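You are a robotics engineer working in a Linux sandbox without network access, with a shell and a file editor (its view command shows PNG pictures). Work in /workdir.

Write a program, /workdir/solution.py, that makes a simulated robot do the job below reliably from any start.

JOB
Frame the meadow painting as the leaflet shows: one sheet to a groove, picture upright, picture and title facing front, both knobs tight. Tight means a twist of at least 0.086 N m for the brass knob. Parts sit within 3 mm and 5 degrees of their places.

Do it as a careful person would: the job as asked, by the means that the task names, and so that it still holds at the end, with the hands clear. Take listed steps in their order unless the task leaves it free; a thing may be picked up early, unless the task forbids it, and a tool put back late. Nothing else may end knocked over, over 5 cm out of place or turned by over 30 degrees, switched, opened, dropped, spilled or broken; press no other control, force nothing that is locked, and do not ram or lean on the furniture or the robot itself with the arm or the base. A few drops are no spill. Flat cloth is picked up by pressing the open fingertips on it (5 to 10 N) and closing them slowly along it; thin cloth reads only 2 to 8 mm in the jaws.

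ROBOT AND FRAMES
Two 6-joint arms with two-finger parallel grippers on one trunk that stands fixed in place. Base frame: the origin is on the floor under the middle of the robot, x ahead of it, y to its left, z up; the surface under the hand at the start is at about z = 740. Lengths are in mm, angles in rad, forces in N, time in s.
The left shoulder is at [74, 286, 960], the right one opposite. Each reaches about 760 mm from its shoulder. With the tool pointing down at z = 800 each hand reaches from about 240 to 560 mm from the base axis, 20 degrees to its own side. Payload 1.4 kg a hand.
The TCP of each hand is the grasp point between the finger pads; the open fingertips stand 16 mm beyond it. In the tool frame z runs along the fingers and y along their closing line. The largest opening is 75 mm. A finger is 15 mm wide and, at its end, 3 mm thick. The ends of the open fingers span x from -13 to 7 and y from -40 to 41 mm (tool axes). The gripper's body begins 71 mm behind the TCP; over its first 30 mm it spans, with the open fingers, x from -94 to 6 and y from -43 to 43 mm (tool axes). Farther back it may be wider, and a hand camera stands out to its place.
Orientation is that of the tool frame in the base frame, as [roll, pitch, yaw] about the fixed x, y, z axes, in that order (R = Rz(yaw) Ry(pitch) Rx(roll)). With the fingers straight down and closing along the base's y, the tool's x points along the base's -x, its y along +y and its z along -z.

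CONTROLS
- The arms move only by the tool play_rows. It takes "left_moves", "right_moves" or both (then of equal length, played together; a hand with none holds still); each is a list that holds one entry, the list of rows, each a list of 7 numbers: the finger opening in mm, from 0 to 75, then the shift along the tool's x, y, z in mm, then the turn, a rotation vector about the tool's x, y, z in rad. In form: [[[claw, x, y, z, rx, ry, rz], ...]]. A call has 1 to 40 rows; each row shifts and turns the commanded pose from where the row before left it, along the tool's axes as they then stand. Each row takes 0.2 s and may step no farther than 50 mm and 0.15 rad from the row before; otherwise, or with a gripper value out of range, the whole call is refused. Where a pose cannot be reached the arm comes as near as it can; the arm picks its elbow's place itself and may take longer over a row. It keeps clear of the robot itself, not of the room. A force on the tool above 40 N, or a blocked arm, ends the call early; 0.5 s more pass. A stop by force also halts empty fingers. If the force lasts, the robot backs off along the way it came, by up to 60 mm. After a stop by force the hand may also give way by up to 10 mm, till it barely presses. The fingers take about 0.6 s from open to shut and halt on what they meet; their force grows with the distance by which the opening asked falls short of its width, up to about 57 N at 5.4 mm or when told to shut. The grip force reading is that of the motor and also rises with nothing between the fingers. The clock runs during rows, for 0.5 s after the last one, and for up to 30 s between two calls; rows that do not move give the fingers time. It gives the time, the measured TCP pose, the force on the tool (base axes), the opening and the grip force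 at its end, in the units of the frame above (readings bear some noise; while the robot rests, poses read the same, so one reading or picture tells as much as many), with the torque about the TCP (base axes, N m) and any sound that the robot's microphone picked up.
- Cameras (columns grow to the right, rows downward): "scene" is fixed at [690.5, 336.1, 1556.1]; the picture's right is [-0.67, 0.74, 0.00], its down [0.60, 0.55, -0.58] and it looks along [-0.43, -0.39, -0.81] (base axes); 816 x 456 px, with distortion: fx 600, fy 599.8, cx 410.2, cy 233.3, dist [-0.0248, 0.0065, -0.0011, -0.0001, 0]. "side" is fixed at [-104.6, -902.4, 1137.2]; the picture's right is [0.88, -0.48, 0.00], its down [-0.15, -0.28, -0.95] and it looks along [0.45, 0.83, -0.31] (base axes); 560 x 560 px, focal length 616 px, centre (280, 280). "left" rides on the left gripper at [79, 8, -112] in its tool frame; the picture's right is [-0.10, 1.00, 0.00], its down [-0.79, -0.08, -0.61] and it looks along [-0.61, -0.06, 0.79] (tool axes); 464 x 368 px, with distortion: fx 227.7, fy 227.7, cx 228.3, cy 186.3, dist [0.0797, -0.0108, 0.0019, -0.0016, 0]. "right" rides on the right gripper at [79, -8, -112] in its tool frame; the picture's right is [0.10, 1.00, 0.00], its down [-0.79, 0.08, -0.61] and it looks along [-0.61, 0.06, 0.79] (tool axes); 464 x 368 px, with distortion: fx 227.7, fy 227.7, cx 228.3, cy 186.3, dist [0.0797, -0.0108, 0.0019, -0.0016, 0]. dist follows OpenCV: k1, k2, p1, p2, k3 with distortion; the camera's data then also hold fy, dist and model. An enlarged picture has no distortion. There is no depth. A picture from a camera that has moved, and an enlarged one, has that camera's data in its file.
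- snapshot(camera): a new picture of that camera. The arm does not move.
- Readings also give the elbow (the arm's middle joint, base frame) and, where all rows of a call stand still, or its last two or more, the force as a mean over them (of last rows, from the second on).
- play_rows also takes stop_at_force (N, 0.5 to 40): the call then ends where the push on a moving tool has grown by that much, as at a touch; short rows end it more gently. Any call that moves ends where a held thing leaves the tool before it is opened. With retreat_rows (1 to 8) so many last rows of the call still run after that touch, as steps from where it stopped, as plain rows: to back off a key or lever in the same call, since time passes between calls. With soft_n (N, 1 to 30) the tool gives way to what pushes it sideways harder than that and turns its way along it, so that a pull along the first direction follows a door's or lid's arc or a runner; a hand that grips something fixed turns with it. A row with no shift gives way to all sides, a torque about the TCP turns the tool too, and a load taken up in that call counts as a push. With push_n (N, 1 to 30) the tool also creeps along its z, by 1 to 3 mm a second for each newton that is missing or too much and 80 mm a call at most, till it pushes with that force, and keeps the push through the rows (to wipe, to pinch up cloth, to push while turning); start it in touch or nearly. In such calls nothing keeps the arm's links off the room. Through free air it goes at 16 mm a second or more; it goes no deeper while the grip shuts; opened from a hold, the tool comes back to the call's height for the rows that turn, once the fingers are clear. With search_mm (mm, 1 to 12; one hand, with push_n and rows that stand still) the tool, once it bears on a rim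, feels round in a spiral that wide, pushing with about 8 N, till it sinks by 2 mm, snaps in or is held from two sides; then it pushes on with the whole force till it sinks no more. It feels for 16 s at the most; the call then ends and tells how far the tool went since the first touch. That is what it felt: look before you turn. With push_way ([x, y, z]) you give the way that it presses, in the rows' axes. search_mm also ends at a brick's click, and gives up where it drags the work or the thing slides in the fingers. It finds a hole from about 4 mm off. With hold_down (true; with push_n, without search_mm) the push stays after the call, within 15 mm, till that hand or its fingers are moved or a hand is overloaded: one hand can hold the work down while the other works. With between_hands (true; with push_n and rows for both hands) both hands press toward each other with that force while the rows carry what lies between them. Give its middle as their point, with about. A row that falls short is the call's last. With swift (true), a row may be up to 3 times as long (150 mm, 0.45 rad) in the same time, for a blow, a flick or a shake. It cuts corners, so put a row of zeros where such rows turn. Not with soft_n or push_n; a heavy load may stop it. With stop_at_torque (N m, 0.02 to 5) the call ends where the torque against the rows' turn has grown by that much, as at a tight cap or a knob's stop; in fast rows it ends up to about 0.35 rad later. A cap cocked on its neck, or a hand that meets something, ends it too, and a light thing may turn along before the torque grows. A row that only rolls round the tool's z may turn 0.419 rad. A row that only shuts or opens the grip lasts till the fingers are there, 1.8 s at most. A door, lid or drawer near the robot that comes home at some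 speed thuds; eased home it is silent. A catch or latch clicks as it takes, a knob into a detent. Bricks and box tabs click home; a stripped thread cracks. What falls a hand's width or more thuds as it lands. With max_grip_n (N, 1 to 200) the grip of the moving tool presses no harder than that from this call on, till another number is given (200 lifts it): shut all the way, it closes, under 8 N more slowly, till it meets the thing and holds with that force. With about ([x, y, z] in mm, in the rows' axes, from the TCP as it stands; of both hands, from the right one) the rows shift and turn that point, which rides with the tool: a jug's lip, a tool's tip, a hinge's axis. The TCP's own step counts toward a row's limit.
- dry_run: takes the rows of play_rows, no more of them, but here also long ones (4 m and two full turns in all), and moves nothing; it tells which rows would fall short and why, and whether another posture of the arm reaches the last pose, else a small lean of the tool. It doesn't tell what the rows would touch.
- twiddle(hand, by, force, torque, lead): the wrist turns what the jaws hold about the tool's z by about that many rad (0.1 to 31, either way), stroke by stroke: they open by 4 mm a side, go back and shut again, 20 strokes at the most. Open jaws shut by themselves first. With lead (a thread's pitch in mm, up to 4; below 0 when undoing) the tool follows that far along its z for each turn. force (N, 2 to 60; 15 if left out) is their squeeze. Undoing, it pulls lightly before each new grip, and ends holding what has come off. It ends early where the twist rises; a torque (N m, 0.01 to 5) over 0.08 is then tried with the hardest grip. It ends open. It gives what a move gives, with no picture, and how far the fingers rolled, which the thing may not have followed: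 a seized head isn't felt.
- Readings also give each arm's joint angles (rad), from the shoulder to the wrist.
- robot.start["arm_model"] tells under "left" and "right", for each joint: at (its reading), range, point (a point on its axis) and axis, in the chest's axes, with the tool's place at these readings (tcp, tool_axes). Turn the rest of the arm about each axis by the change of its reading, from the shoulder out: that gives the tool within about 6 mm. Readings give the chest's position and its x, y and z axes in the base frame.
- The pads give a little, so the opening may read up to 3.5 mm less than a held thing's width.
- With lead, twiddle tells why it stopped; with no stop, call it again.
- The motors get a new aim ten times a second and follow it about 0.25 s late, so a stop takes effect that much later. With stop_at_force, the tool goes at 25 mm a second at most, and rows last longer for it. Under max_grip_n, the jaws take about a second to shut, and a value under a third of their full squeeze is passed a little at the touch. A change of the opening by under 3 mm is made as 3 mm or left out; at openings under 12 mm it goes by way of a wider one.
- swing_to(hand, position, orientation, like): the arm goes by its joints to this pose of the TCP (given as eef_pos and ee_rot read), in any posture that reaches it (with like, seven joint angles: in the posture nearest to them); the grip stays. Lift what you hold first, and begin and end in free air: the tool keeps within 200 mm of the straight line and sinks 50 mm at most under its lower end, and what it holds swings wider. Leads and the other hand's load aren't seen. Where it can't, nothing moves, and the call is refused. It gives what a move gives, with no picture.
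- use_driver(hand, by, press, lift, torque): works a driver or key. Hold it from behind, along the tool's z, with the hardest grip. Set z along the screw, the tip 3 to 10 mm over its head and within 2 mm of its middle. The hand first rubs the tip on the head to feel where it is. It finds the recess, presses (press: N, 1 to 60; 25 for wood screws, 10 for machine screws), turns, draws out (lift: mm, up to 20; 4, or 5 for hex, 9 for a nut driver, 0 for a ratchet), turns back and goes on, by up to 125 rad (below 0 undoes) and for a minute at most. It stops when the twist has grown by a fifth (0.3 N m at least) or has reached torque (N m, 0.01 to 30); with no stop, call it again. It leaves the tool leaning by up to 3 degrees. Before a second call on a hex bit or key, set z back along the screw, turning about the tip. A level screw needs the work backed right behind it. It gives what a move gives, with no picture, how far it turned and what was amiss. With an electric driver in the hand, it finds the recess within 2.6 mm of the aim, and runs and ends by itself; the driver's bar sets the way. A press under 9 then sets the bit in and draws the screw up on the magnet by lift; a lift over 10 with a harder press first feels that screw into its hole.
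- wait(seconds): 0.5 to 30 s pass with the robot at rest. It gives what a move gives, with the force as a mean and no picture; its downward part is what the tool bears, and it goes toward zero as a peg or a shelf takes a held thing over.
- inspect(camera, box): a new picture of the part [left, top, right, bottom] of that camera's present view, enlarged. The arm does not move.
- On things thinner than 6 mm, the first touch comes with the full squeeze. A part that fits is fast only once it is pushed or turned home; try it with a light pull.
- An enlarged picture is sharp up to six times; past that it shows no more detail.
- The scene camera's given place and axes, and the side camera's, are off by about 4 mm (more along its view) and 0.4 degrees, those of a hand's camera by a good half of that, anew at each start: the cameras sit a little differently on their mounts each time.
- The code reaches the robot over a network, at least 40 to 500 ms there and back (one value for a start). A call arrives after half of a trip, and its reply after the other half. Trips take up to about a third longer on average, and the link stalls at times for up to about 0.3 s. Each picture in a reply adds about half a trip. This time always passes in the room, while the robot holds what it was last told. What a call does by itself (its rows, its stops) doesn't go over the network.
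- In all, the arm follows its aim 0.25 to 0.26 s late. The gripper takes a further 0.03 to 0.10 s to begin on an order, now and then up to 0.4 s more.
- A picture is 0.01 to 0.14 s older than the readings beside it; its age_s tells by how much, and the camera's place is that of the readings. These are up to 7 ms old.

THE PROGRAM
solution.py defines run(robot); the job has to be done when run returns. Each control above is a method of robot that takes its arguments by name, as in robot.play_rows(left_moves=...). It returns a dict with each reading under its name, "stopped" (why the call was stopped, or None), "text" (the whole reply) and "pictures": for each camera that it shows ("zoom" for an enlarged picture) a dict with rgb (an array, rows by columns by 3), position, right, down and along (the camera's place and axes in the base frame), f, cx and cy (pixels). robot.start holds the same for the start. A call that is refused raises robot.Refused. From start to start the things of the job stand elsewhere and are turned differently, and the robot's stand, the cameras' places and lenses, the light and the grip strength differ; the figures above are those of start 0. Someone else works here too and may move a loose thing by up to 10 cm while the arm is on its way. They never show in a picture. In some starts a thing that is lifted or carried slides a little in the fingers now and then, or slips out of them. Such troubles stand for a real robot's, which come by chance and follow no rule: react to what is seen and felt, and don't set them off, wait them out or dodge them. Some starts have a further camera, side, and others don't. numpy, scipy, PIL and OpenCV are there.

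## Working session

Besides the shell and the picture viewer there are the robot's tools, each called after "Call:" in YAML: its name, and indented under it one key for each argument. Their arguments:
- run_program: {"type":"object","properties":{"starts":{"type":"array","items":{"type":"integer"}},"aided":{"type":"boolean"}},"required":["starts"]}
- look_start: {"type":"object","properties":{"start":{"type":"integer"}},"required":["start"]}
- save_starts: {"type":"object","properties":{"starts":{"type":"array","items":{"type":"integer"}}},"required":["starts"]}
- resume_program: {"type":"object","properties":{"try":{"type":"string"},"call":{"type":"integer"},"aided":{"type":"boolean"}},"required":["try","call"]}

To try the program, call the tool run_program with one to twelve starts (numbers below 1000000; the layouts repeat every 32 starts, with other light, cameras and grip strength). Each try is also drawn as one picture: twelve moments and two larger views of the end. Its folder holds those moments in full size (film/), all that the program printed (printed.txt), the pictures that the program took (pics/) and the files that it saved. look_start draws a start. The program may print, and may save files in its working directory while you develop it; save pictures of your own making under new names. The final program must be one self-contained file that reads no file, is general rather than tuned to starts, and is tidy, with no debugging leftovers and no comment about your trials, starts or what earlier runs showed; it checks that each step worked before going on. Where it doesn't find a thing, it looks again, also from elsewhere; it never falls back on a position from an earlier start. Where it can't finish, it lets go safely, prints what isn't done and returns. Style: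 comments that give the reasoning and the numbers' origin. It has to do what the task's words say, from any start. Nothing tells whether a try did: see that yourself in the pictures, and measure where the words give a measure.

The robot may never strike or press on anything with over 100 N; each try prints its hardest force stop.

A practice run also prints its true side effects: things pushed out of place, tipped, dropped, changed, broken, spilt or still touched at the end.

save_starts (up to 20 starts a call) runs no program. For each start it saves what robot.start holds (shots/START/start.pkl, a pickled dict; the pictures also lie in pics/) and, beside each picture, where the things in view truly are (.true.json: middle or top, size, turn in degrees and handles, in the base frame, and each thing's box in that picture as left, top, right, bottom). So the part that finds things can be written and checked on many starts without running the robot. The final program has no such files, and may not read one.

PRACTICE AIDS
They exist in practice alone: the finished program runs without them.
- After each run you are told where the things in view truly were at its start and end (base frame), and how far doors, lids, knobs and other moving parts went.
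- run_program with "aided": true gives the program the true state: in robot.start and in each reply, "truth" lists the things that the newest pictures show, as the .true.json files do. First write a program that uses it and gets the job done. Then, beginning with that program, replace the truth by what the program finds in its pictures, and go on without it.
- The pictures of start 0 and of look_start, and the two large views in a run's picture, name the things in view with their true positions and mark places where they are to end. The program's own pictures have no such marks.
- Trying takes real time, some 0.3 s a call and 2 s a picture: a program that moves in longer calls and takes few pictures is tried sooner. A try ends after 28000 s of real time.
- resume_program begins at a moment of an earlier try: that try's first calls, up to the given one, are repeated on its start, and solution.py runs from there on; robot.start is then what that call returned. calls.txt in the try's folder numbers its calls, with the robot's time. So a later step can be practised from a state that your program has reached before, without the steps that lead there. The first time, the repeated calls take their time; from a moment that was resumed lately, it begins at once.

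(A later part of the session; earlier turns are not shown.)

```bash
cd /workdir && wc -l dev/src/*.py && cat dev/mk.sh
```

```text
   237 dev/src/a_geom.py
   146 dev/src/b_shapes.py
   290 dev/src/c_vision.py
    96 dev/src/c_wscan.py
   160 dev/src/d_kin.py
   154 dev/src/e_grasps.py
   319 dev/src/f_bench.py
   319 dev/src/g_worker.py
   252 dev/src/h_find.py
   543 dev/src/i_job.py
    10 dev/src/z_run.py
  2526 total
#!/bin/bash
# mk.sh [runX|-] [RUN:START:CALL ...]   (several states may be embedded; the matching one is used)
cd /workdir; r=$1; shift; [ "$r" = "-" ] && r=
cat dev/src/[a-z]_*.py dev/dv.py dev/hooks.py ${r:+dev/$r.py} > solution.py
[ -n "$1" ] && python -c "
import base64,zlib,sys,glob
def f(a):
    r,s,c=a.split(':');return base64.b64encode(zlib.compress(open(sorted(glob.glob(f'runs/*{r}*start{s}/state_{c}.pkl')+glob.glob(f'runs/*{r}*start{s}_*/state_{c}.pkl'))[-1],'rb').read()))
print('STATE='+repr([f(a) for a in sys.argv[1:]]))" "$@" >> solution.py
python -m py_compile solution.py
```

```bash
cd /workdir && cat dev/src/a_geom.py dev/src/b_shapes.py
```

```text
import copy
import functools
import itertools

import cv2
import numpy as np
from scipy.optimize import least_squares
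from scipy.sparse.csgraph import dijkstra
from scipy.spatial import ConvexHull, cKDTree
from scipy.spatial.distance import cdist
from scipy.spatial.transform import Rotation

DEG = np.pi / 180
X, Y, Z = np.eye(3)


# ---------------------------------------------------------------------------
# Rigid poses: 4 x 4 matrices or stacks of them, lengths in mm
# ---------------------------------------------------------------------------

def rot(vector):
    if np.ndim(vector) > 1:
        return Rotation.from_rotvec(vector).as_matrix()
    return cv2.Rodrigues(np.asarray(vector, float))[0]


def rotvec(matrix):
    return Rotation.from_matrix(matrix[..., :3, :3]).as_rotvec()


def frame(rotation=np.eye(3), position=(0, 0, 0)):
    pose = np.zeros(np.shape(rotation)[:-2] + (4, 4))
    pose[..., :3, :3], pose[..., :3, 3], pose[..., 3, 3] = rotation, position, 1
    return pose


def shift(x=0.0, y=0.0, z=0.0):
    return frame(position=(x, y, z))


def turn(axis, degrees):
    return frame(rot(np.asarray(axis) * degrees * DEG))


def inv(pose):
    back = np.swapaxes(pose[..., :3, :3], -1, -2)
    return frame(back, -(back @ pose[..., :3, 3:])[..., 0])


def twist(six):
    return frame(rot(six[..., 3:]), six[..., :3])


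def untwist(pose):
    return np.concatenate([pose[..., :3, 3], rotvec(pose)], axis=-1)


def rigid(pose):
    """The pose without the rounding errors that products with inverses would blow up."""
    return twist(untwist(pose))


def carry(pose, points):
    """The points as moved by the pose; by a stack of poses, one set of points for each."""
    offset = pose[:3, 3] if pose.ndim == 2 else pose[..., None, :3, 3]
    return np.asarray(points, float) @ np.swapaxes(pose[..., :3, :3], -1, -2) + offset


def unit(vector):
    return vector / np.linalg.norm(vector, axis=-1, keepdims=True)


def heading(pose):
    """Turn about the vertical in degrees."""
    return np.arctan2(pose[1, 0], pose[0, 0]) / DEG


def lean(pose):
    """Angle between the pose's z and the vertical in degrees."""
    return np.arccos(np.clip(pose[2, 2], -1, 1)) / DEG


def level(x, y, z, degrees=0.0):
    return shift(x, y, z) @ turn(Z, degrees)


def apart(a, b):
    """Distance (mm) and angle (degrees) between two poses."""
    six = untwist(inv(a) @ b)
    return np.linalg.norm(six[:3]), np.linalg.norm(six[3:]) / DEG


def blend(a, b, part):
    """The pose that lies `part` of the straight way from a to b."""
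    return frame(a[:3, :3] @ rot(part * rotvec(inv(a) @ b)), a[:3, 3] + part * (b[:3, 3] - a[:3, 3]))


def spread(mm, degrees):
    """Square root of a pose's covariance, from standard deviations along and about its own axes."""
    return np.diag(np.r_[np.broadcast_to(mm, 3), np.broadcast_to(degrees, 3) * DEG])


class Balls:
    """A cluster of balls, as a screen that hides what is behind it."""

    def __init__(self, middles, radii):
        self.middles, self.radii = middles, radii

    def hides(self, points, eye, grow=0.0):
        way = points - eye
        part = np.clip(way @ (self.middles - eye).T / (way ** 2).sum(axis=1, keepdims=True), 0, 1)
        return (np.linalg.norm(eye + part[..., None] * way[:, None] - self.middles, axis=2) < self.radii + grow).any(axis=1)


class Shape:
    """A body as the cameras see it (edges, round outlines) and as it blocks (convex solids)."""

    def __init__(self):
        self.edges, self.rods, self.balls, self.solids, self.corners = [], [], [], [], np.zeros((0, 3))
        self.opaque = self.solids

    def bound(self):
        middle = (self.corners.min(axis=0) + self.corners.max(axis=0)) / 2
        return Balls(middle[None], np.linalg.norm(self.corners - middle, axis=1).max())

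    def solid(self, points):
        hull = ConvexHull(points)
        self.solids.append(np.unique(hull.equations.round(6), axis=0))
        self.corners = np.r_[self.corners, np.asarray(points, float)[hull.vertices]]
        return self

    def join(self, other, pose):
        """Take in the straight edges and the solids of another body that has this pose."""
        self.edges += list(carry(pose, other.edges))
        self.solids += [planes @ inv(pose) for planes in other.solids]
        self.corners = np.r_[self.corners, carry(pose, other.corners)]
        return self

    def line(self, *points):
        self.edges += [(a, b) for a, b in zip(points, points[1:])]
        return self

    def block(self, xs, ys, zs):
        return self.solid(list(itertools.product(xs, ys, zs)))

    def box(self, xs, ys, zs):
        for z in zs:
            self.rim(xs, ys, z)
        for x, y in itertools.product(xs, ys):
            self.line((x, y, zs[0]), (x, y, zs[1]))
        return self.block(xs, ys, zs)

    def rim(self, xs, ys, z):
        (a, b), (c, d) = xs, ys
        return self.line((a, c, z), (b, c, z), (b, d, z), (a, d, z), (a, c, z))

    def tenon(self, x, y, depth):
        """A tenon of these half widths under the origin. Its last 2.8 mm taper by 1.3 mm, from a bend that hardly shows."""
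        ribs = [[(a * x, b * y, 0), (a * x, b * y, 2.8 - depth), (a * (x - 1.3), b * (y - 1.3), -depth)]
                for a, b in itertools.product((-1, 1), repeat=2)]
        for rib in ribs:
            self.line(*rib)
        return self.solid(np.concatenate(ribs)).rim((-x, x), (-y, y), 0).rim((1.3 - x, x - 1.3), (1.3 - y, y - 1.3), -depth)

    def profile(self, outline, ys):
        """Edges of an outline in x and z that is drawn out along y."""
        for y in ys:
            self.line(*[(x, y, z) for x, z in outline + outline[:1]])
        for x, z in outline:
            self.line((x, ys[0], z), (x, ys[1], z))
        return self

    def ring(self, x, y, z, radius, sides=16):
        # The chords straddle the circle, so that on average they lie on it.
        reach = radius * 1.5 / (0.5 + np.cos(np.pi / sides))
        angles = np.linspace(0, 2 * np.pi, sides + 1)
        return self.line(*[(x + reach * np.cos(a), y + reach * np.sin(a), z) for a in angles])

    def rod(self, x, y, zs, radius):
        self.rods.append((x, y, zs, radius))
        angles = np.arange(12) * np.pi / 6
        return self.solid([(x + radius * np.cos(a), y + radius * np.sin(a), z) for a in angles for z in zs])

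    def ball(self, middle, radius):
        self.balls.append((np.array(middle, float), radius))
        ways = np.array([w for w in itertools.product((-1, 0, 1), repeat=3) if any(w)], float)
        return self.solid(middle + 0.97 * radius * unit(ways))

    def outline(self, eye):
        """All straight edges, and the outlines that the rods and balls have for an eye at that place."""
        edges = list(self.edges)
        for middle, radius in self.balls:
            across = np.linalg.svd([eye - middle])[2][1:]
            angles = np.linspace(0, 2 * np.pi, 17)
            rim = middle + 1.01 * radius * np.c_[np.cos(angles), np.sin(angles)] @ across
            edges += zip(rim, rim[1:])
        for x, y, zs, radius in self.rods:
            to_eye = eye[:2] - (x, y)
            far = np.linalg.norm(to_eye)
            if far > 1.5 * radius:
                for side in (-1, 1):
                    a = np.arctan2(to_eye[1], to_eye[0]) + side * np.arccos(radius / far)
                    edges.append([(x + radius * np.cos(a), y + radius * np.sin(a), z) for z in zs])
        return np.array(edges, float).reshape(-1, 2, 3)

    def hides(self, points, eye, grow=-0.15):
        """Which of the points lie behind this body for the eye (all in the body's frame)."""
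        hidden, near = np.zeros(len(points), bool), self.bound.hides(points, eye, 1)
        points = points[near].T
        for planes in self.opaque if near.any() else ():
            outside = planes[:, :3] @ points + planes[:, 3:] - grow
            rate = planes[:, :3] @ (eye[:, None] - points)
            cut = -outside / np.where(np.abs(rate) < 1e-9, 1e-9, rate)
            enter = np.where(rate <= -1e-9, cut, 0).max(axis=0)
            leave = np.where(rate > -1e-9, cut, 1).min(axis=0)
            hidden[near] |= (leave > np.maximum(enter, 0)) & (enter < 1)
        return hidden

    def gap(self, points):
        """Distance of each point from this body (a lower bound; below 0 inside)."""
        beyond = points - np.clip(points, self.corners.min(axis=0), self.corners.max(axis=0))
        gap = np.sqrt(np.einsum("...k,...k->...", beyond, beyond))
        near = gap < 60
        faces = np.min([(p[:, :3] @ points[near].T + p[:, 3:]).max(axis=0) for p in self.solids], axis=0)
        gap[near] = np.where(gap[near] > 0, np.maximum(gap[near], faces), faces)
        return gap

    def beads(self, spacing=12):
        """Points on the corners and along the edges."""
        runs = [np.linspace(a, b, int(np.linalg.norm(np.subtract(a, b)) / spacing) + 2) for a, b in self.edges]
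        points = np.concatenate([self.corners] + runs)
        return points[np.unique(np.round(points / 5), axis=0, return_index=True)[1]]


def span(middle, size):
    return middle - size / 2, middle + size / 2


# ---------------------------------------------------------------------------
# The kit, measured in enlarged pictures. All bodies have x toward the back of
# the frame, y to its left and z up.
# ---------------------------------------------------------------------------

TABLE_Z = 740.0
FOOT_Z, BOARD_Z, RACK_Z = 762.0, 761.0, 749.0  # top faces, which hold the origins of these three
FRAME_X = 14.0  # plane of the frame on the foot
POST_Y = 64.0
POST_HEIGHT, STUD_HEIGHT = 157.0, 28.0
POST_TENON, RAIL_TENON, TITLE_TENON = 16.0, 10.0, 8.0
RAIL_LENGTH = 100.6
RAIL_FLOOR = 14.0  # the sheets stand on the floor of the bottom rail's channel
GROOVE_PITCH, GROOVE_WIDTH = 6.2, 3.1
SHEET_WIDTH, SHEET_HEIGHT = 112.0, 148.0
TOP_HEIGHT = 20.0
THREAD, PITCH = 4.6, 0.8  # a knob slides down its stud to this height; from there on it is screwed
SHEETS = ["backing board", "meadow painting", "window mount", "clear pane"]  # from the rear groove to the front one
POSTS, KNOBS = ["first upright", "second upright"], ["first knob", "second knob"]


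def foot_shape():
    shape = Shape().box(span(0, 96), span(0, 190), (-20, 0))
    for side in (-1, 1):
        shape.rim(span(FRAME_X, 22.8), span(side * POST_Y, 12.8), 0)
    return shape.rim(span(FRAME_X, 10.8), span(0, 60.8), 0).rim(span(-29, 8.8), span(0, 40.8), 0)


def board_shape():
    shape = Shape().box(span(0, 190), span(0, 260), (-20.7, 0))
    return shape.rim(span(0, 8.8), span(85, 40.8), 0).rim(span(45, 10.8), span(-65, 60.8), 0)


def rack_shape():
    shape = Shape().box(span(0, 160), span(0, 280), (-8, 0))
    for x, y, side in itertools.product((-50, 52), (-70, 70), (-1, 1)):
        shape.box(span(x + side * 5.5, 8), span(y, 80), (0, 22))
    return shape


def post_shape():
    """Origin on the shoulder above the tenon; the grooves face +y."""
    shape, top = Shape(), POST_HEIGHT
    shape.block((-16, 16), (-7, 7), (0, top)).tenon(11, 6, POST_TENON)
    shape.rod(0, 0, (top, top + STUD_HEIGHT - 1), 2.4).rim((-16, 16), (-7, 7), top)
    shape.line((-16, 13, 0), (-16, -7, 0), (16, -7, 0), (16, 13, 0))
    walls = [-16] + [k * GROOVE_PITCH + s * GROOVE_WIDTH / 2 for k in (-1.5, -0.5, 0.5, 1.5) for s in (-1, 1)] + [16]
    for a, b in zip(walls[::2], walls[1::2]):
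        # The last 4 mm of each rib are bevelled as a lead-in for the sheets.
        shape.block((a, b), (7, 13), (0, top - 2)).line((a, 13, 0), (b, 13, 0))
    for x in walls:
        # One rib looks like the next, so in full length they would outvote the edges that tell them apart.
        shape.line((x, 13, top - 4), (x, 13, 0 if abs(x) == 16 else top - 30))
    return shape.line((-16, -7, 0), (-16, -7, top)).line((16, -7, 0), (16, -7, top))


def rail_shape():
    """Origin on the shoulder above the tenon."""
    ys = span(0, RAIL_LENGTH)
    half = [(16, 0), (16, 20), (11.7, 20), (11.7, RAIL_FLOOR)]
    shape = Shape().profile(half + [(-x, z) for x, z in half[::-1]], ys).tenon(5, 30, RAIL_TENON)
    return shape.block((-16, 16), ys, (0, RAIL_FLOOR)).block((-16, -11.7), ys, (0, 20)).block((11.7, 16), ys, (0, 20))


def top_shape():
    """Origin under the middle. The channel for the sheets is on the underside, out of sight."""
    shape = Shape().box(span(0, 32), span(0, 142), (0, TOP_HEIGHT))
    return shape.ring(0, -POST_Y, TOP_HEIGHT, 3.15, 8).ring(0, POST_Y, TOP_HEIGHT, 3.15, 8)


def title_shape():
    """Origin on the shoulder above the tenon; the plate is on the sloping face."""
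    section, ys = [(-8, 0), (8, 0), (8, 16), (0, 16), (-8, 2)], span(0, 68)
    shape = Shape().profile(section, ys).solid([(x, y, z) for x, z in section for y in ys])
    low, high = (-7.5, 3.5), (-1.1, 14.8)
    shape.line(*[(x, y, z) for (x, z), y in ((low, -31), (low, 31), (high, 31), (high, -31), (low, -31))])
    return shape.tenon(4, 20, TITLE_TENON)


def knob_shape():
    """Origin under the middle: a knurled collar with a ball on it."""
    return Shape().rod(0, 0, (1.5, 10), 8.9).ring(0, 0, 10, 8.9).ball((0, 0, 15.3), 6.3)


def sheet_shape(side=0.0, end=0.0, window=False):
    """Origin under the middle of the lower edge. A picture or a window may leave borders of these widths."""
    xs, ys, zs = (-1, 1), span(0, SHEET_WIDTH), (0, SHEET_HEIGHT)
    shape, (a, b), (c, d) = Shape().box(xs, ys, zs), span(0, SHEET_WIDTH - 2 * side), (end, SHEET_HEIGHT - end)
    for x in xs[:bool(side) + window]:
        shape.line((x, a, c), (x, b, c), (x, b, d), (x, a, d), (x, a, c))
    if window:
        shape.opaque = (Shape().block(xs, (ys[0], a), zs).block(xs, (b, ys[1]), zs)
                        .block(xs, ys, (0, c)).block(xs, ys, (d, SHEET_HEIGHT)).solids)
    return shape


def leaflet_shape():
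    """Origin under the lower edge of its sheet, which leans back by 30 degrees on a stand with two ribs."""
    shape = Shape().line((0, -210, 1), (153, -210, 265), (153, 210, 265), (0, 210, 1)).rim((0, 193), (-210, 210), 1)
    shape.solid([(x + back, y, z) for x, z in ((0, 0), (153, 265)) for y in (-210, 210) for back in (0, 2)])
    for rib in (-126, 126):
        shape.line((5, rib, 1), (183, rib, 1), (123, rib, 210))
        shape.solid([(x, y, z) for x, z in ((2, 0), (183, 0), (123, 210)) for y in span(rib, 2)])
    return shape


# The robot's mast, and the table.
SURROUNDINGS = Shape().block((-100, 30), span(0, 120), (860, 1800)).block((0, 2000), span(0, 3000), (0, TABLE_Z))
# Till the large things are found, the hands stay above the uprights' studs, and farther out above the leaflet.
UNEXPLORED = copy.deepcopy(SURROUNDINGS).block((170, 2000), span(0, 3000), (0, 935))
UNEXPLORED.block((600, 2000), span(0, 3000), (0, 985))

SHAPES = {"slab": Shape().box((-80, 164), span(0, 868), (796, 860)),  # the arms stand on it
          "leaflet": leaflet_shape(), "foot": foot_shape(), "board": board_shape(), "rack": rack_shape(),
          "bottom rail": rail_shape(), "top rail": top_shape(), "title block": title_shape(),
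          **dict.fromkeys(POSTS, post_shape()), **dict.fromkeys(KNOBS, knob_shape()),
          **dict(zip(SHEETS, [sheet_shape(), sheet_shape(8, 10), sheet_shape(12, 16, True), sheet_shape(3, 3, True)]))}

LARGE = {"board": BOARD_Z, "foot": FOOT_Z, "rack": RACK_Z, "leaflet": TABLE_Z}  # each with its origin's height
FAINT = ["board", "rack", *SHEETS, *KNOBS]  # pale, clear or shiny: a good part of their edges may not show

# Where the board and the rack keep their parts.
STORED = {POSTS[0]: ("board", shift(62, 85)), POSTS[1]: ("board", shift(62, 15)),
          KNOBS[0]: ("board", shift(-62, 105)), KNOBS[1]: ("board", shift(-62, 60)),
          "top rail": ("board", shift(-58, -45)),
          **{name: ("rack", shift(x, y)) for name, (x, y) in zip(SHEETS, [(52, -70), (52, 70), (-50, -70), (-50, 70)])}}
# The board has slots for these two as well, but they mostly lie about.
SLOTS = {"bottom rail": ("board", shift(45, -65)), "title block": ("board", shift(0, 85))}


# A finger is a wedge with a straight edge at x = 6. Its sections: z, the x of the slanting edge, thickness.
FINGER = np.array([(16, -6, 3), (-8, -26, 6), (-26, -44, 10), (-42, -66, 16), (-56, -95, 21), (-71, -95, 21)], float)


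@functools.lru_cache(maxsize=None)
def hand_shape(opening):
    """The hand without its camera, in the tool's frame; measured in side views."""
    shape = Shape()
    for side in (-1, 1):
        for pair in zip(FINGER, FINGER[1:]):
            shape.solid([(x, side * (opening / 2 + y), z) for z, far, thick in pair
                         for x, y in ((6, 0), (6, thick), (far, 0), (far, min(thick, 3 + thick / 3)))])
    shape.block((-95, 6), (-42, 42), (-93, -64)).block((-96, -73), (-14, 14), (-110, -93))
    return shape.rod(-44, 0, (-198, -93), 30)
```

```bash
cd /workdir && cat dev/src/c_vision.py dev/src/c_wscan.py
```

```text
# ---------------------------------------------------------------------------
# Seeing: the edges of the shapes are fitted to the edges in the pictures
# ---------------------------------------------------------------------------

EDGE_FLOOR = 1.6  # tone per pixel; the wood's grain stays under it
EDGE_TRUST = 0.5  # weight of an edge point; neighbours share their errors, so it counts as 1.4 pixels of noise
CREASE = 0.4  # an edge within a body's outline has its own colour on both sides, so it is faint and counts less
BINS = 12  # edges are sorted by direction


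class Lens:
    """A camera without distortion, and its pose."""

    def __init__(self, data):
        # OpenCV counts from the middle of the first pixel, the cameras from its corner.
        self.f, self.middle = data["f"], np.array([data["cx"], data["cy"]]) - 0.5
        self.size, axes = np.array(data["rgb"].shape[1::-1]), np.c_[data["right"], data["down"], data["along"]]
        self.pose = frame(Rotation.from_matrix(axes).as_matrix(), data["position"])

    def at(self, pose):
        moved = copy.copy(self)
        moved.pose = pose
        return moved

    def pixels(self, points):
        """Where points show that are given in the camera's frame."""
        return self.middle + self.f * points[..., :2] / np.maximum(points[..., 2:], 1.0)

    def shows(self, points):
        pixels = self.pixels(points)
        return np.all((pixels >= 3) & (pixels <= self.size - 4), axis=-1) & (points[..., 2] > 0)


class Picture(Lens):
    """One picture, freed of distortion."""

    def __init__(self, data):
        super().__init__(data)
        self.rgb = np.ascontiguousarray(data["rgb"])
        if "dist" in data:
            def matrix(fy):
                return np.array([[self.f, 0, self.middle[0]], [0, fy, self.middle[1]], [0, 0, 1]])
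            maps = cv2.initUndistortRectifyMap(matrix(data["fy"]), np.asarray(data["dist"], float), None,
                                               matrix(self.f), self.rgb.shape[1::-1], cv2.CV_32FC1)
            self.rgb = cv2.remap(self.rgb, *maps, cv2.INTER_CUBIC, borderMode=cv2.BORDER_REPLICATE)
        # The root of the brightness gives edges in the shade the same weight as those in the light.
        self.tone = cv2.GaussianBlur(np.sqrt(self.rgb.astype(np.float32) * 255), (0, 0), 0.8)
        self.explained = np.zeros(self.rgb.shape[:2], np.uint8)  # where edges do not count in a search

    def sample(self, pixels):
        pixels = pixels.astype(np.float32)
        return cv2.remap(self.tone, pixels[..., 0], pixels[..., 1], cv2.INTER_LINEAR, borderMode=cv2.BORDER_REPLICATE)

    def distances(self):
        """For each direction of the normal, every pixel's distance from the next such edge; 255 outside."""
        smooth = cv2.GaussianBlur(self.tone, (0, 0), 0.7)
        gx, gy = (cv2.Sobel(smooth, cv2.CV_32F, *d) for d in ((1, 0), (0, 1)))
        xx, yy, xy = (gx * gx).sum(2), (gy * gy).sum(2), (gx * gy).sum(2)
        angle = 0.5 * np.arctan2(2 * xy, xx - yy)
        strength = np.sqrt(xx + yy) / 8
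        floor = max(EDGE_FLOOR, 2.5 * float(np.median(strength)))
        dx, dy = ((strength * f(angle) * 50).astype(np.int16) for f in (np.cos, np.sin))
        found = cv2.Canny(dx, dy, floor * 50, floor * 100, L2gradient=True) > 255 * self.explained
        maps = []
        for k in range(BINS):
            alike = found & (np.cos(2 * (angle - k * np.pi / BINS)) > np.cos(2 * 16 * DEG))
            faint, firm = (np.minimum(cv2.distanceTransform((~edges).astype(np.uint8), cv2.DIST_L2, 3), 254)
                           for edges in (alike, alike & (strength > 4 * floor)))
            # Faint lines are common and prove little, so even a hit on one counts as 1.3 pixels off.
            maps.append(np.pad(np.minimum(np.hypot(faint, 1.3), firm), 1, constant_values=255))
        return np.array(maps, np.float32)

    def nearness(self, u, v, angles, width):
        """1 for a pixel on an edge with a normal at that angle, a half if it is `width` off."""
        u, v = (np.clip(w + 1.5, 0, size + 1).astype(int) for w, size in zip((u, v), self.size))
        far = self.distances[np.round(angles / np.pi * BINS).astype(int) % BINS, v, u]
        # A point that has left the picture speaks neither for nor against.
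        return np.where(far == 255, 0.2, 1 / (1 + (far / width) ** 2))


def place(poses, chain):
    """A chain is a list of poses and names of poses, each given in the frame of the one before."""
    pose = np.eye(4)
    for link in chain:
        pose = pose @ (poses[link] if isinstance(link, str) else link)
    return pose


class View:
    """A picture, the chain of its camera, the bodies to fit (name: shape, chain) and those that only hide."""

    def __init__(self, picture, camera, bodies, screens=()):
        self.picture, self.camera, self.bodies, self.screens = picture, camera, bodies, list(screens)

    def trace(self, poses, spacing):
        """Pick points on all edges that this view should show."""
        picture, camera = self.picture, place(poses, self.camera)
        blockers = [(shape, inv(place(poses, chain)) @ camera, grow)
                    for group, grow in ((self.bodies.values(), -0.15), (self.screens, 0.6)) for shape, chain in group]
        seen, normals, bodies = [], [], []
        for k, (shape, to_body, _) in enumerate(blockers[:len(self.bodies)]):
            ends = carry(inv(to_body), shape.outline(to_body[:3, 3]))
            ends = ends[ends[..., 2].min(axis=1) > 15]
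            way = np.diff(picture.pixels(ends), axis=1)[:, 0]
            length = np.linalg.norm(way, axis=1)
            counts = np.where(length < 1.5, 0, np.clip(np.round(length / spacing), 1, 400)).astype(int)
            index = np.repeat(np.arange(len(ends)), counts)
            part = ((np.arange(len(index)) - (counts.cumsum() - counts)[index] + 0.5) / counts[index])[:, None]
            # Spaced evenly in the picture, not along the edge.
            part = part * ends[index, 0, 2:] / (part * ends[index, 0, 2:] + (1 - part) * ends[index, 1, 2:])
            seen.append(ends[index, 0] * (1 - part) + ends[index, 1] * part)
            normals.append(unit(way[index])[:, ::-1] * (1, -1))
            bodies.append(np.full(len(index), k))
        seen, normals, bodies = map(np.concatenate, (seen, normals, bodies))
        clear = picture.shows(seen)
        for blocker, to_body, grow in blockers:
            clear[clear] = ~blocker.hides(carry(to_body, seen[clear]), to_body[:3, 3], grow)
        self.seen, self.normals, bodies = seen[clear], normals[clear], bodies[clear]
        self.names, self.weights, self.points = np.array(list(self.bodies))[bodies], np.ones(len(bodies)), {}
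        for k, (name, (shape, to_body, _)) in enumerate(zip(self.bodies, blockers)):
            own, aside = self.seen[bodies == k], 0.4 * np.pad(self.normals[bodies == k], ((0, 0), (0, 1)))
            within = [shape.hides(carry(to_body, 1.5 * (own + side * aside)), to_body[:3, 3], 0) for side in (-1, 1)]
            self.points[name], self.weights[bodies == k] = carry(to_body, own), np.where(within[0] & within[1], CREASE, 1)

    def project(self, poses):
        to_camera = inv(place(poses, self.camera))
        return self.picture.pixels(np.concatenate(
            [carry(to_camera @ place(poses, chain), self.points[name]) for name, (_, chain) in self.bodies.items()]))

    def match(self, reach):
        """Offset along the normal from each traced point to the most fitting edge, and that edge's worth."""
        if not len(self.seen):
            return np.zeros(0), np.zeros(0)
        steps = np.arange(-2 * reach - 2, 2 * reach + 2.1, 0.5)
        across = self.picture.pixels(self.seen)[:, None] + steps[:, None] * self.normals[:, None]
        along = self.normals[:, None, ::-1] * (1, -1)
        tone = np.mean([self.picture.sample(across + t * along) for t in (-2, -1, 0, 1, 2)], axis=0)
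        slope = np.linalg.norm(tone[:, 2:] - tone[:, :-2], axis=2)
        before, at, after = slope[:, :-2], slope[:, 1:-1], slope[:, 2:]
        steps = steps[2:-2]
        worth = at ** 2 / (at ** 2 + (2 * EDGE_FLOOR) ** 2)
        score = np.where((at >= before) & (at > after), worth * at ** 0.25, 0) * np.exp(-0.5 * (steps / reach) ** 2)
        row, best = np.arange(len(score)), score.argmax(axis=1)
        bend = np.minimum(before - 2 * at + after, -1e-6)[row, best]
        offset = steps[best] + 0.5 * np.clip(0.5 * (before - after)[row, best] / bend, -1, 1)
        return offset, np.where(score[row, best] > 0, worth[row, best], 0)

    def insight(self, poses, name, spots, found=False):
        """For each spot, what this view tells of how one body lies to the others there, as an inverse covariance.

        That is by the edges that should show, or only by those that are `found` in the picture.
        """
        self.trace(poses, 4)
        # An edge fixes a body across the plane through itself and the eye; 10 mm of it do so to 0.4 mm.
        camera, weights = place(poses, self.camera), self.weights * 4 * self.seen[:, 2] / self.picture.f * 0.6
        planes = unit(np.c_[self.normals, -(self.normals * self.seen[:, :2]).sum(axis=1) / self.seen[:, 2]]) @ camera[:3, :3].T
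        if found:
            weights = weights * lies_on(*self.match(1.2))
        weights = weights * np.exp(-0.5 * (cdist(spots, carry(camera, self.seen)) / 28) ** 2)
        doubts = [np.linalg.inv(np.einsum("sn,ni,nj->sij", weights * pick, planes, planes) + 1e-4 * np.eye(3))
                  for pick in (self.names == name, self.names != name)]
        return np.linalg.inv(sum(doubts) + 0.25 ** 2 * np.eye(3))  # the shapes are true to about 0.25 mm


def lies_on(offset, worth):
    return (np.abs(offset) < 1.0) & (worth > 0.3)


class Fit:
    """Finds the free poses at which the views' bodies lie on the pictures' edges.

    `free` gives for each such pose the square root of its covariance, so that
    the unknowns z count in standard deviations and |z|^2 is their prior.
    """

    def __init__(self, poses, free, views):
        self.prior, self.views = poses, views
        self.free = {name: root[:, np.abs(root).any(axis=0)] for name, root in free.items()}
        ends = np.cumsum([0] + [root.shape[1] for root in self.free.values()])
        self.slots = {name: slice(a, b) for name, a, b in zip(self.free, ends, ends[1:])}
        self.z = np.zeros(ends[-1])
        self.covariance = np.eye(ends[-1])
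        self.bodies = list(dict.fromkeys(name for view in views for name in view.bodies))
        self.count, self.total = dict.fromkeys(self.bodies, 0), dict.fromkeys(self.bodies, 0)  # points found and sought

    def __getitem__(self, name):
        return self.prior[name] @ twist(self.free[name] @ self.z[self.slots[name]]) if name in self.free else self.prior[name]

    def poses(self):
        return {name: self[name] for name in self.prior}

    def rates(self, view, spacing):
        """Trace a view; how the pixels of its points move with z."""
        poses = self.poses()
        view.trace(poses, spacing)
        pixels = view.project(poses)
        rates = np.zeros((len(pixels), 2, len(self.z)))
        links = {link for chain in (view.camera, *(chain for _, chain in view.bodies.values()))
                 for link in chain if isinstance(link, str)}
        for name in links & set(self.free):
            for k, column in enumerate(self.free[name].T, self.slots[name].start):
                rates[..., k] = (view.project({**poses, name: poses[name] @ twist(1e-3 * column)}) - pixels) / 1e-3
        return rates

    def search(self, views, names, samples=3000):
        """Anneal a swarm of guesses for these bodies, from the doubt that is left down to about two pixels."""
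        random, root, voters = np.random.default_rng(0), np.linalg.cholesky(self.covariance), []
        for view in views:
            rates = self.rates(view, 5) @ root
            # A small body gets as many votes as a large one.
            shares = sum((view.names == name) / max(view.weights[view.names == name].sum(), 1) for name in names)
            pick = random.random(len(rates)) < view.weights * shares * 300 / len(names) / len(views)
            voters.append((view.picture, view.picture.pixels(view.seen[pick]), np.arctan2(*view.normals[pick].T[::-1]), rates[pick]))
        rates = np.concatenate([rates for *_, rates in voters])
        if len(rates) < 6:
            return
        _, sizes, modes = np.linalg.svd(rates.reshape(-1, len(self.z)) / np.sqrt(len(rates)), full_matrices=False)
        # Only the ways of moving that show in these pictures are tried.
        sizes, modes = sizes[:max(1, np.sum(sizes > 0.2))], modes[:max(1, np.sum(sizes > 0.2))]

        def scores(swarm, width):
            near = [picture.nearness(*(pixels[:, k] + swarm @ (modes @ moves[:, k].T) for k in (0, 1)), angles, width)
                    for picture, pixels, angles, moves in voters]
            return np.concatenate(near, axis=1).mean(axis=1) - 0.004 * (swarm ** 2).sum(axis=1)

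        swarm = 1.2 * random.standard_normal((3 * samples, len(sizes))) * (np.arange(3 * samples) > 0)[:, None]
        width = max(2.0, sizes[0] / 7)
        for left in range(int(np.log(width / 1.5) / np.log(1.45)) + 2, -1, -1):
            ranked = swarm[np.argsort(-scores(swarm, width))]
            # Guesses that are nearly alike count once, so that rival solutions stay alive.
            cells = np.round(ranked[:samples // 2] * sizes / (2 * width))
            best = ranked[np.sort(np.unique(cells, axis=0, return_index=True)[1])[:8 + 8 * left]]
            stride = np.minimum(0.6, width / np.maximum(sizes, 1e-6))
            noise = random.standard_normal((samples, len(sizes))) * stride * random.uniform(0.2, 1.2, (samples, 1))
            swarm = np.r_[best, best[random.integers(len(best), size=samples)] + noise]
            width = max(1.5, width / 1.45)
        self.z = self.z + root @ (best[0] @ modes)

    def refine(self, views, names, reaches=(3, 2, 1.5, 1.2)):
        """Robust Gauss-Newton steps on the distances from these bodies' points to the nearest edges."""
        for reach in reaches:
            rate = np.concatenate([np.einsum("nkd,nk->nd", self.rates(view, 6), view.normals) for view in views])
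            offset, worth = np.concatenate([view.match(reach) for view in views], axis=1)
            bodies, step = np.concatenate([view.names for view in views]), np.zeros(len(self.z))
            trust = EDGE_TRUST * worth * np.concatenate([view.weights for view in views]) * np.isin(bodies, names)
            for _ in range(6):
                weight = trust / (1 + ((offset - rate @ step) / (0.5 * reach)) ** 2) ** 2
                information = np.eye(len(step)) + rate.T @ (rate * weight[:, None])
                step = np.linalg.solve(information, rate.T @ (weight * offset) - self.z)
            self.z = self.z + step
        self.covariance = np.linalg.inv(information)
        for name in names:
            self.count[name] = int(lies_on(offset - rate @ step, worth)[bodies == name].sum())
            self.total[name] = int((bodies == name).sum())
        return self

    def solve(self, last=None):
        """Take in the views one by one. The body `last` is only sought after that, in all of them at once."""
        first = [name for name in self.bodies if name != last]
        for k, view in enumerate(self.views if first else ()):
            self.search([view], first)
            if last or view is not self.views[-1]:
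                self.refine(self.views[:k + 1], first, (3, 1.5))
        if last:
            self.search(self.views, [last])
        return self.refine(self.views, self.bodies)

    def support(self, *names):
        """The share of these bodies' edge points that were found."""
        return sum(self.count[name] for name in names) / max(1, sum(self.total[name] for name in names))

    def score(self):
        """Each body earns up to 60 for the share of its edges that were found."""
        return sum(self.support(name) * min(count, 60) for name, count in self.count.items()) - 0.1 * self.z @ self.z

    def sees(self, *names):
        """Whether bodies are there. On floor boards, up to six in ten of a small one's points find some edge by chance."""
        return sum(self.count[name] for name in names) >= 15 and self.support(*names) > (0.55 if names[0] in FAINT else 0.7)

    def misses(self, *names, share=0.45):
        """Whether bodies should show and do not."""
        return sum(self.total[name] for name in names) >= 15 and self.support(*names) < share

    def root(self, name):
        """Square root of the covariance that is left for a free pose."""
        slot = self.slots[name]
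        return self.free[name] @ np.linalg.cholesky(self.covariance[slot, slot])


# ---------------------------------------------------------------------------
# Seeking a body that may be anywhere
# ---------------------------------------------------------------------------

SIGHTS = unit(np.random.default_rng(0).standard_normal((400, 3)))  # about 10 degrees apart


@functools.lru_cache(maxsize=None)
def sketches(shape, count=72):
    """For each of the sights, points spread over the edges that show from there, and those edges' directions."""
    random, found = np.random.default_rng(0), []
    for sight in SIGHTS:
        eye = shape.corners.mean(axis=0) + 700 * sight
        edges = shape.outline(eye)
        ways = edges[:, 1] - edges[:, 0]
        ends = np.r_[0, np.linalg.norm(np.cross(ways, sight), axis=1).cumsum()]
        part, edge = np.modf(np.interp(np.linspace(0, ends[-1], 6 * count + 2)[1:-1], ends, np.arange(len(ends))))
        points, ways = edges[edge.astype(int), 0] + part[:, None] * ways[edge.astype(int)], ways[edge.astype(int)]
        shown = np.r_[np.flatnonzero(~shape.hides(points, eye)), 0]
        pick = random.permutation(shown[np.linspace(0, len(shown) - 1, count, endpoint=False).astype(int)])
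        found.append(np.r_[points[pick], unit(ways[pick])])
    return np.array(found, np.float32).reshape(len(SIGHTS), 2, count, 3)


@functools.lru_cache(maxsize=None)
def rests(shape):
    """The poses in which a body lies still on level ground, with its middle over the origin."""
    hull, middle, found = ConvexHull(shape.corners), (shape.corners.min(axis=0) + shape.corners.max(axis=0)) / 2, []
    for plane in np.unique(hull.equations.round(3), axis=0):
        down = unit(plane[:3] + 1e-6)
        pose = frame(rot(unit(np.cross(down, -Z)) * np.arccos(-down[2]))) @ shift(*-middle)
        corners = carry(pose, shape.corners)
        base = corners[corners[:, 2] < corners[:, 2].min() + 0.1, :2]
        # It tips over if its middle is not well above that face, or is high above a small one.
        if ConvexHull(base, qhull_options="QJ").equations[:, 2].max() < 0.2 * corners[:, 2].min():
            found.append(shift(z=-corners[:, 2].min()) @ pose)
    return np.array(found)


def leanings(shape):
    """The poses in which a body lies with one end or side up on the board, the foot or the like."""
    poses = np.array([turn(axis, angle) @ pose for axis in (X, Y) for angle in (-14, 14) for pose in rests(shape)])
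    poses[:, :3, 3] -= carry(poses, [shape.corners.mean(axis=0)])[:, 0] * (1, 1, 0)
    poses[:, 2, 3] -= carry(poses, shape.corners)[..., 2].min(axis=1)
    return poses


def likeness(picture, shape, poses, blur, count=None):
    """For each pose, the share of the body's edges that have one of the picture's within about `blur` mm."""
    if len(poses) > 4000:
        return np.concatenate([likeness(picture, shape, part, blur, count)
                               for part in np.array_split(poses, len(poses) // 3000 + 1)])
    seen = (inv(picture.pose) @ poses).astype(np.float32)
    middles = carry(seen, [shape.corners.mean(axis=0)])
    sketch = sketches(shape)[((-middles @ seen[:, :3, :3])[:, 0] @ SIGHTS.T).argmax(axis=1), :, :count]
    turned = np.ascontiguousarray(np.moveaxis(sketch @ np.swapaxes(seen[:, None, :3, :3], -1, -2), (1, 3), (0, 1)))
    (x, y, z), (dx, dy, dz) = turned[0] + seen[:, :3, 3].T[..., None], turned[1]
    z = np.maximum(z, 1)
    u, v = (w / z * float(picture.f) + float(middle) for w, middle in zip((x, y), picture.middle))
    width = np.maximum(blur * picture.f / np.maximum(middles[..., 2], 1), 1.2).astype(np.float32)
    return picture.nearness(u, v, np.arctan2(x * dz - z * dx, z * dy - y * dz), width).mean(axis=1)


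def scan(pictures, shape, guesses, step, keep=4):
    """The most likely places of a body, best first, from guesses about `step` mm apart. It is kept at their heights."""
    def ranked(poses, *how):
        return poses[np.argsort(-sum(likeness(picture, shape, poses, *how) for picture in pictures))]

    def busy(picture):
        """Most guesses lie on the bare table, with no edge anywhere near their middles."""
        seen = carry(inv(picture.pose), guesses[:, :3, :3] @ middle + guesses[:, :3, 3])
        u, v = np.clip(picture.pixels(seen) + 1.5, 0, picture.size + 1).astype(int).T
        return picture.distances.min(axis=0)[v, u] < np.minimum((2 + radius / 5) * picture.f / seen[:, 2], 250)

    random, middle = np.random.default_rng(0), shape.corners.mean(axis=0)
    radius = np.linalg.norm(shape.corners - middle, axis=1).max()
    poses = guesses[np.any([busy(picture) for picture in pictures], axis=0)]
    if not len(poses):
        return []
    poses = ranked(poses, 0.7 * step, 20)[:6000]
    for blur, rivals in zip(step * np.array([0.7, 0.5, 0.35, 0.22, 0.14]), (150, 80, 40, 20, keep)):
        poses = ranked(poses, blur)
        # Guesses that are nearly alike count once, so that rival solutions stay alive.
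        marks, best = carry(poses, middle + radius * np.eye(3)).reshape(-1, 9), []
        left = np.arange(len(poses))
        while len(left) and len(best) < rivals:
            best.append(poses[left[0]])
            left = left[np.abs(marks[left] - marks[left[0]]).max(axis=1) > 1.5 * step]
        poses = np.repeat(best, 6000 // len(best), axis=0)
        noise = random.standard_normal((len(poses), 3)) * blur * random.uniform(0, 1.2, (len(poses), 1))
        pivots = carry(poses, [middle])[:, 0]
        turns = rot(noise[:, 2:] * Z / radius * 1.5)
        poses = frame(turns, pivots + noise * (1, 1, 0) - np.einsum("nij,nj->ni", turns, pivots)) @ poses
    return best
```

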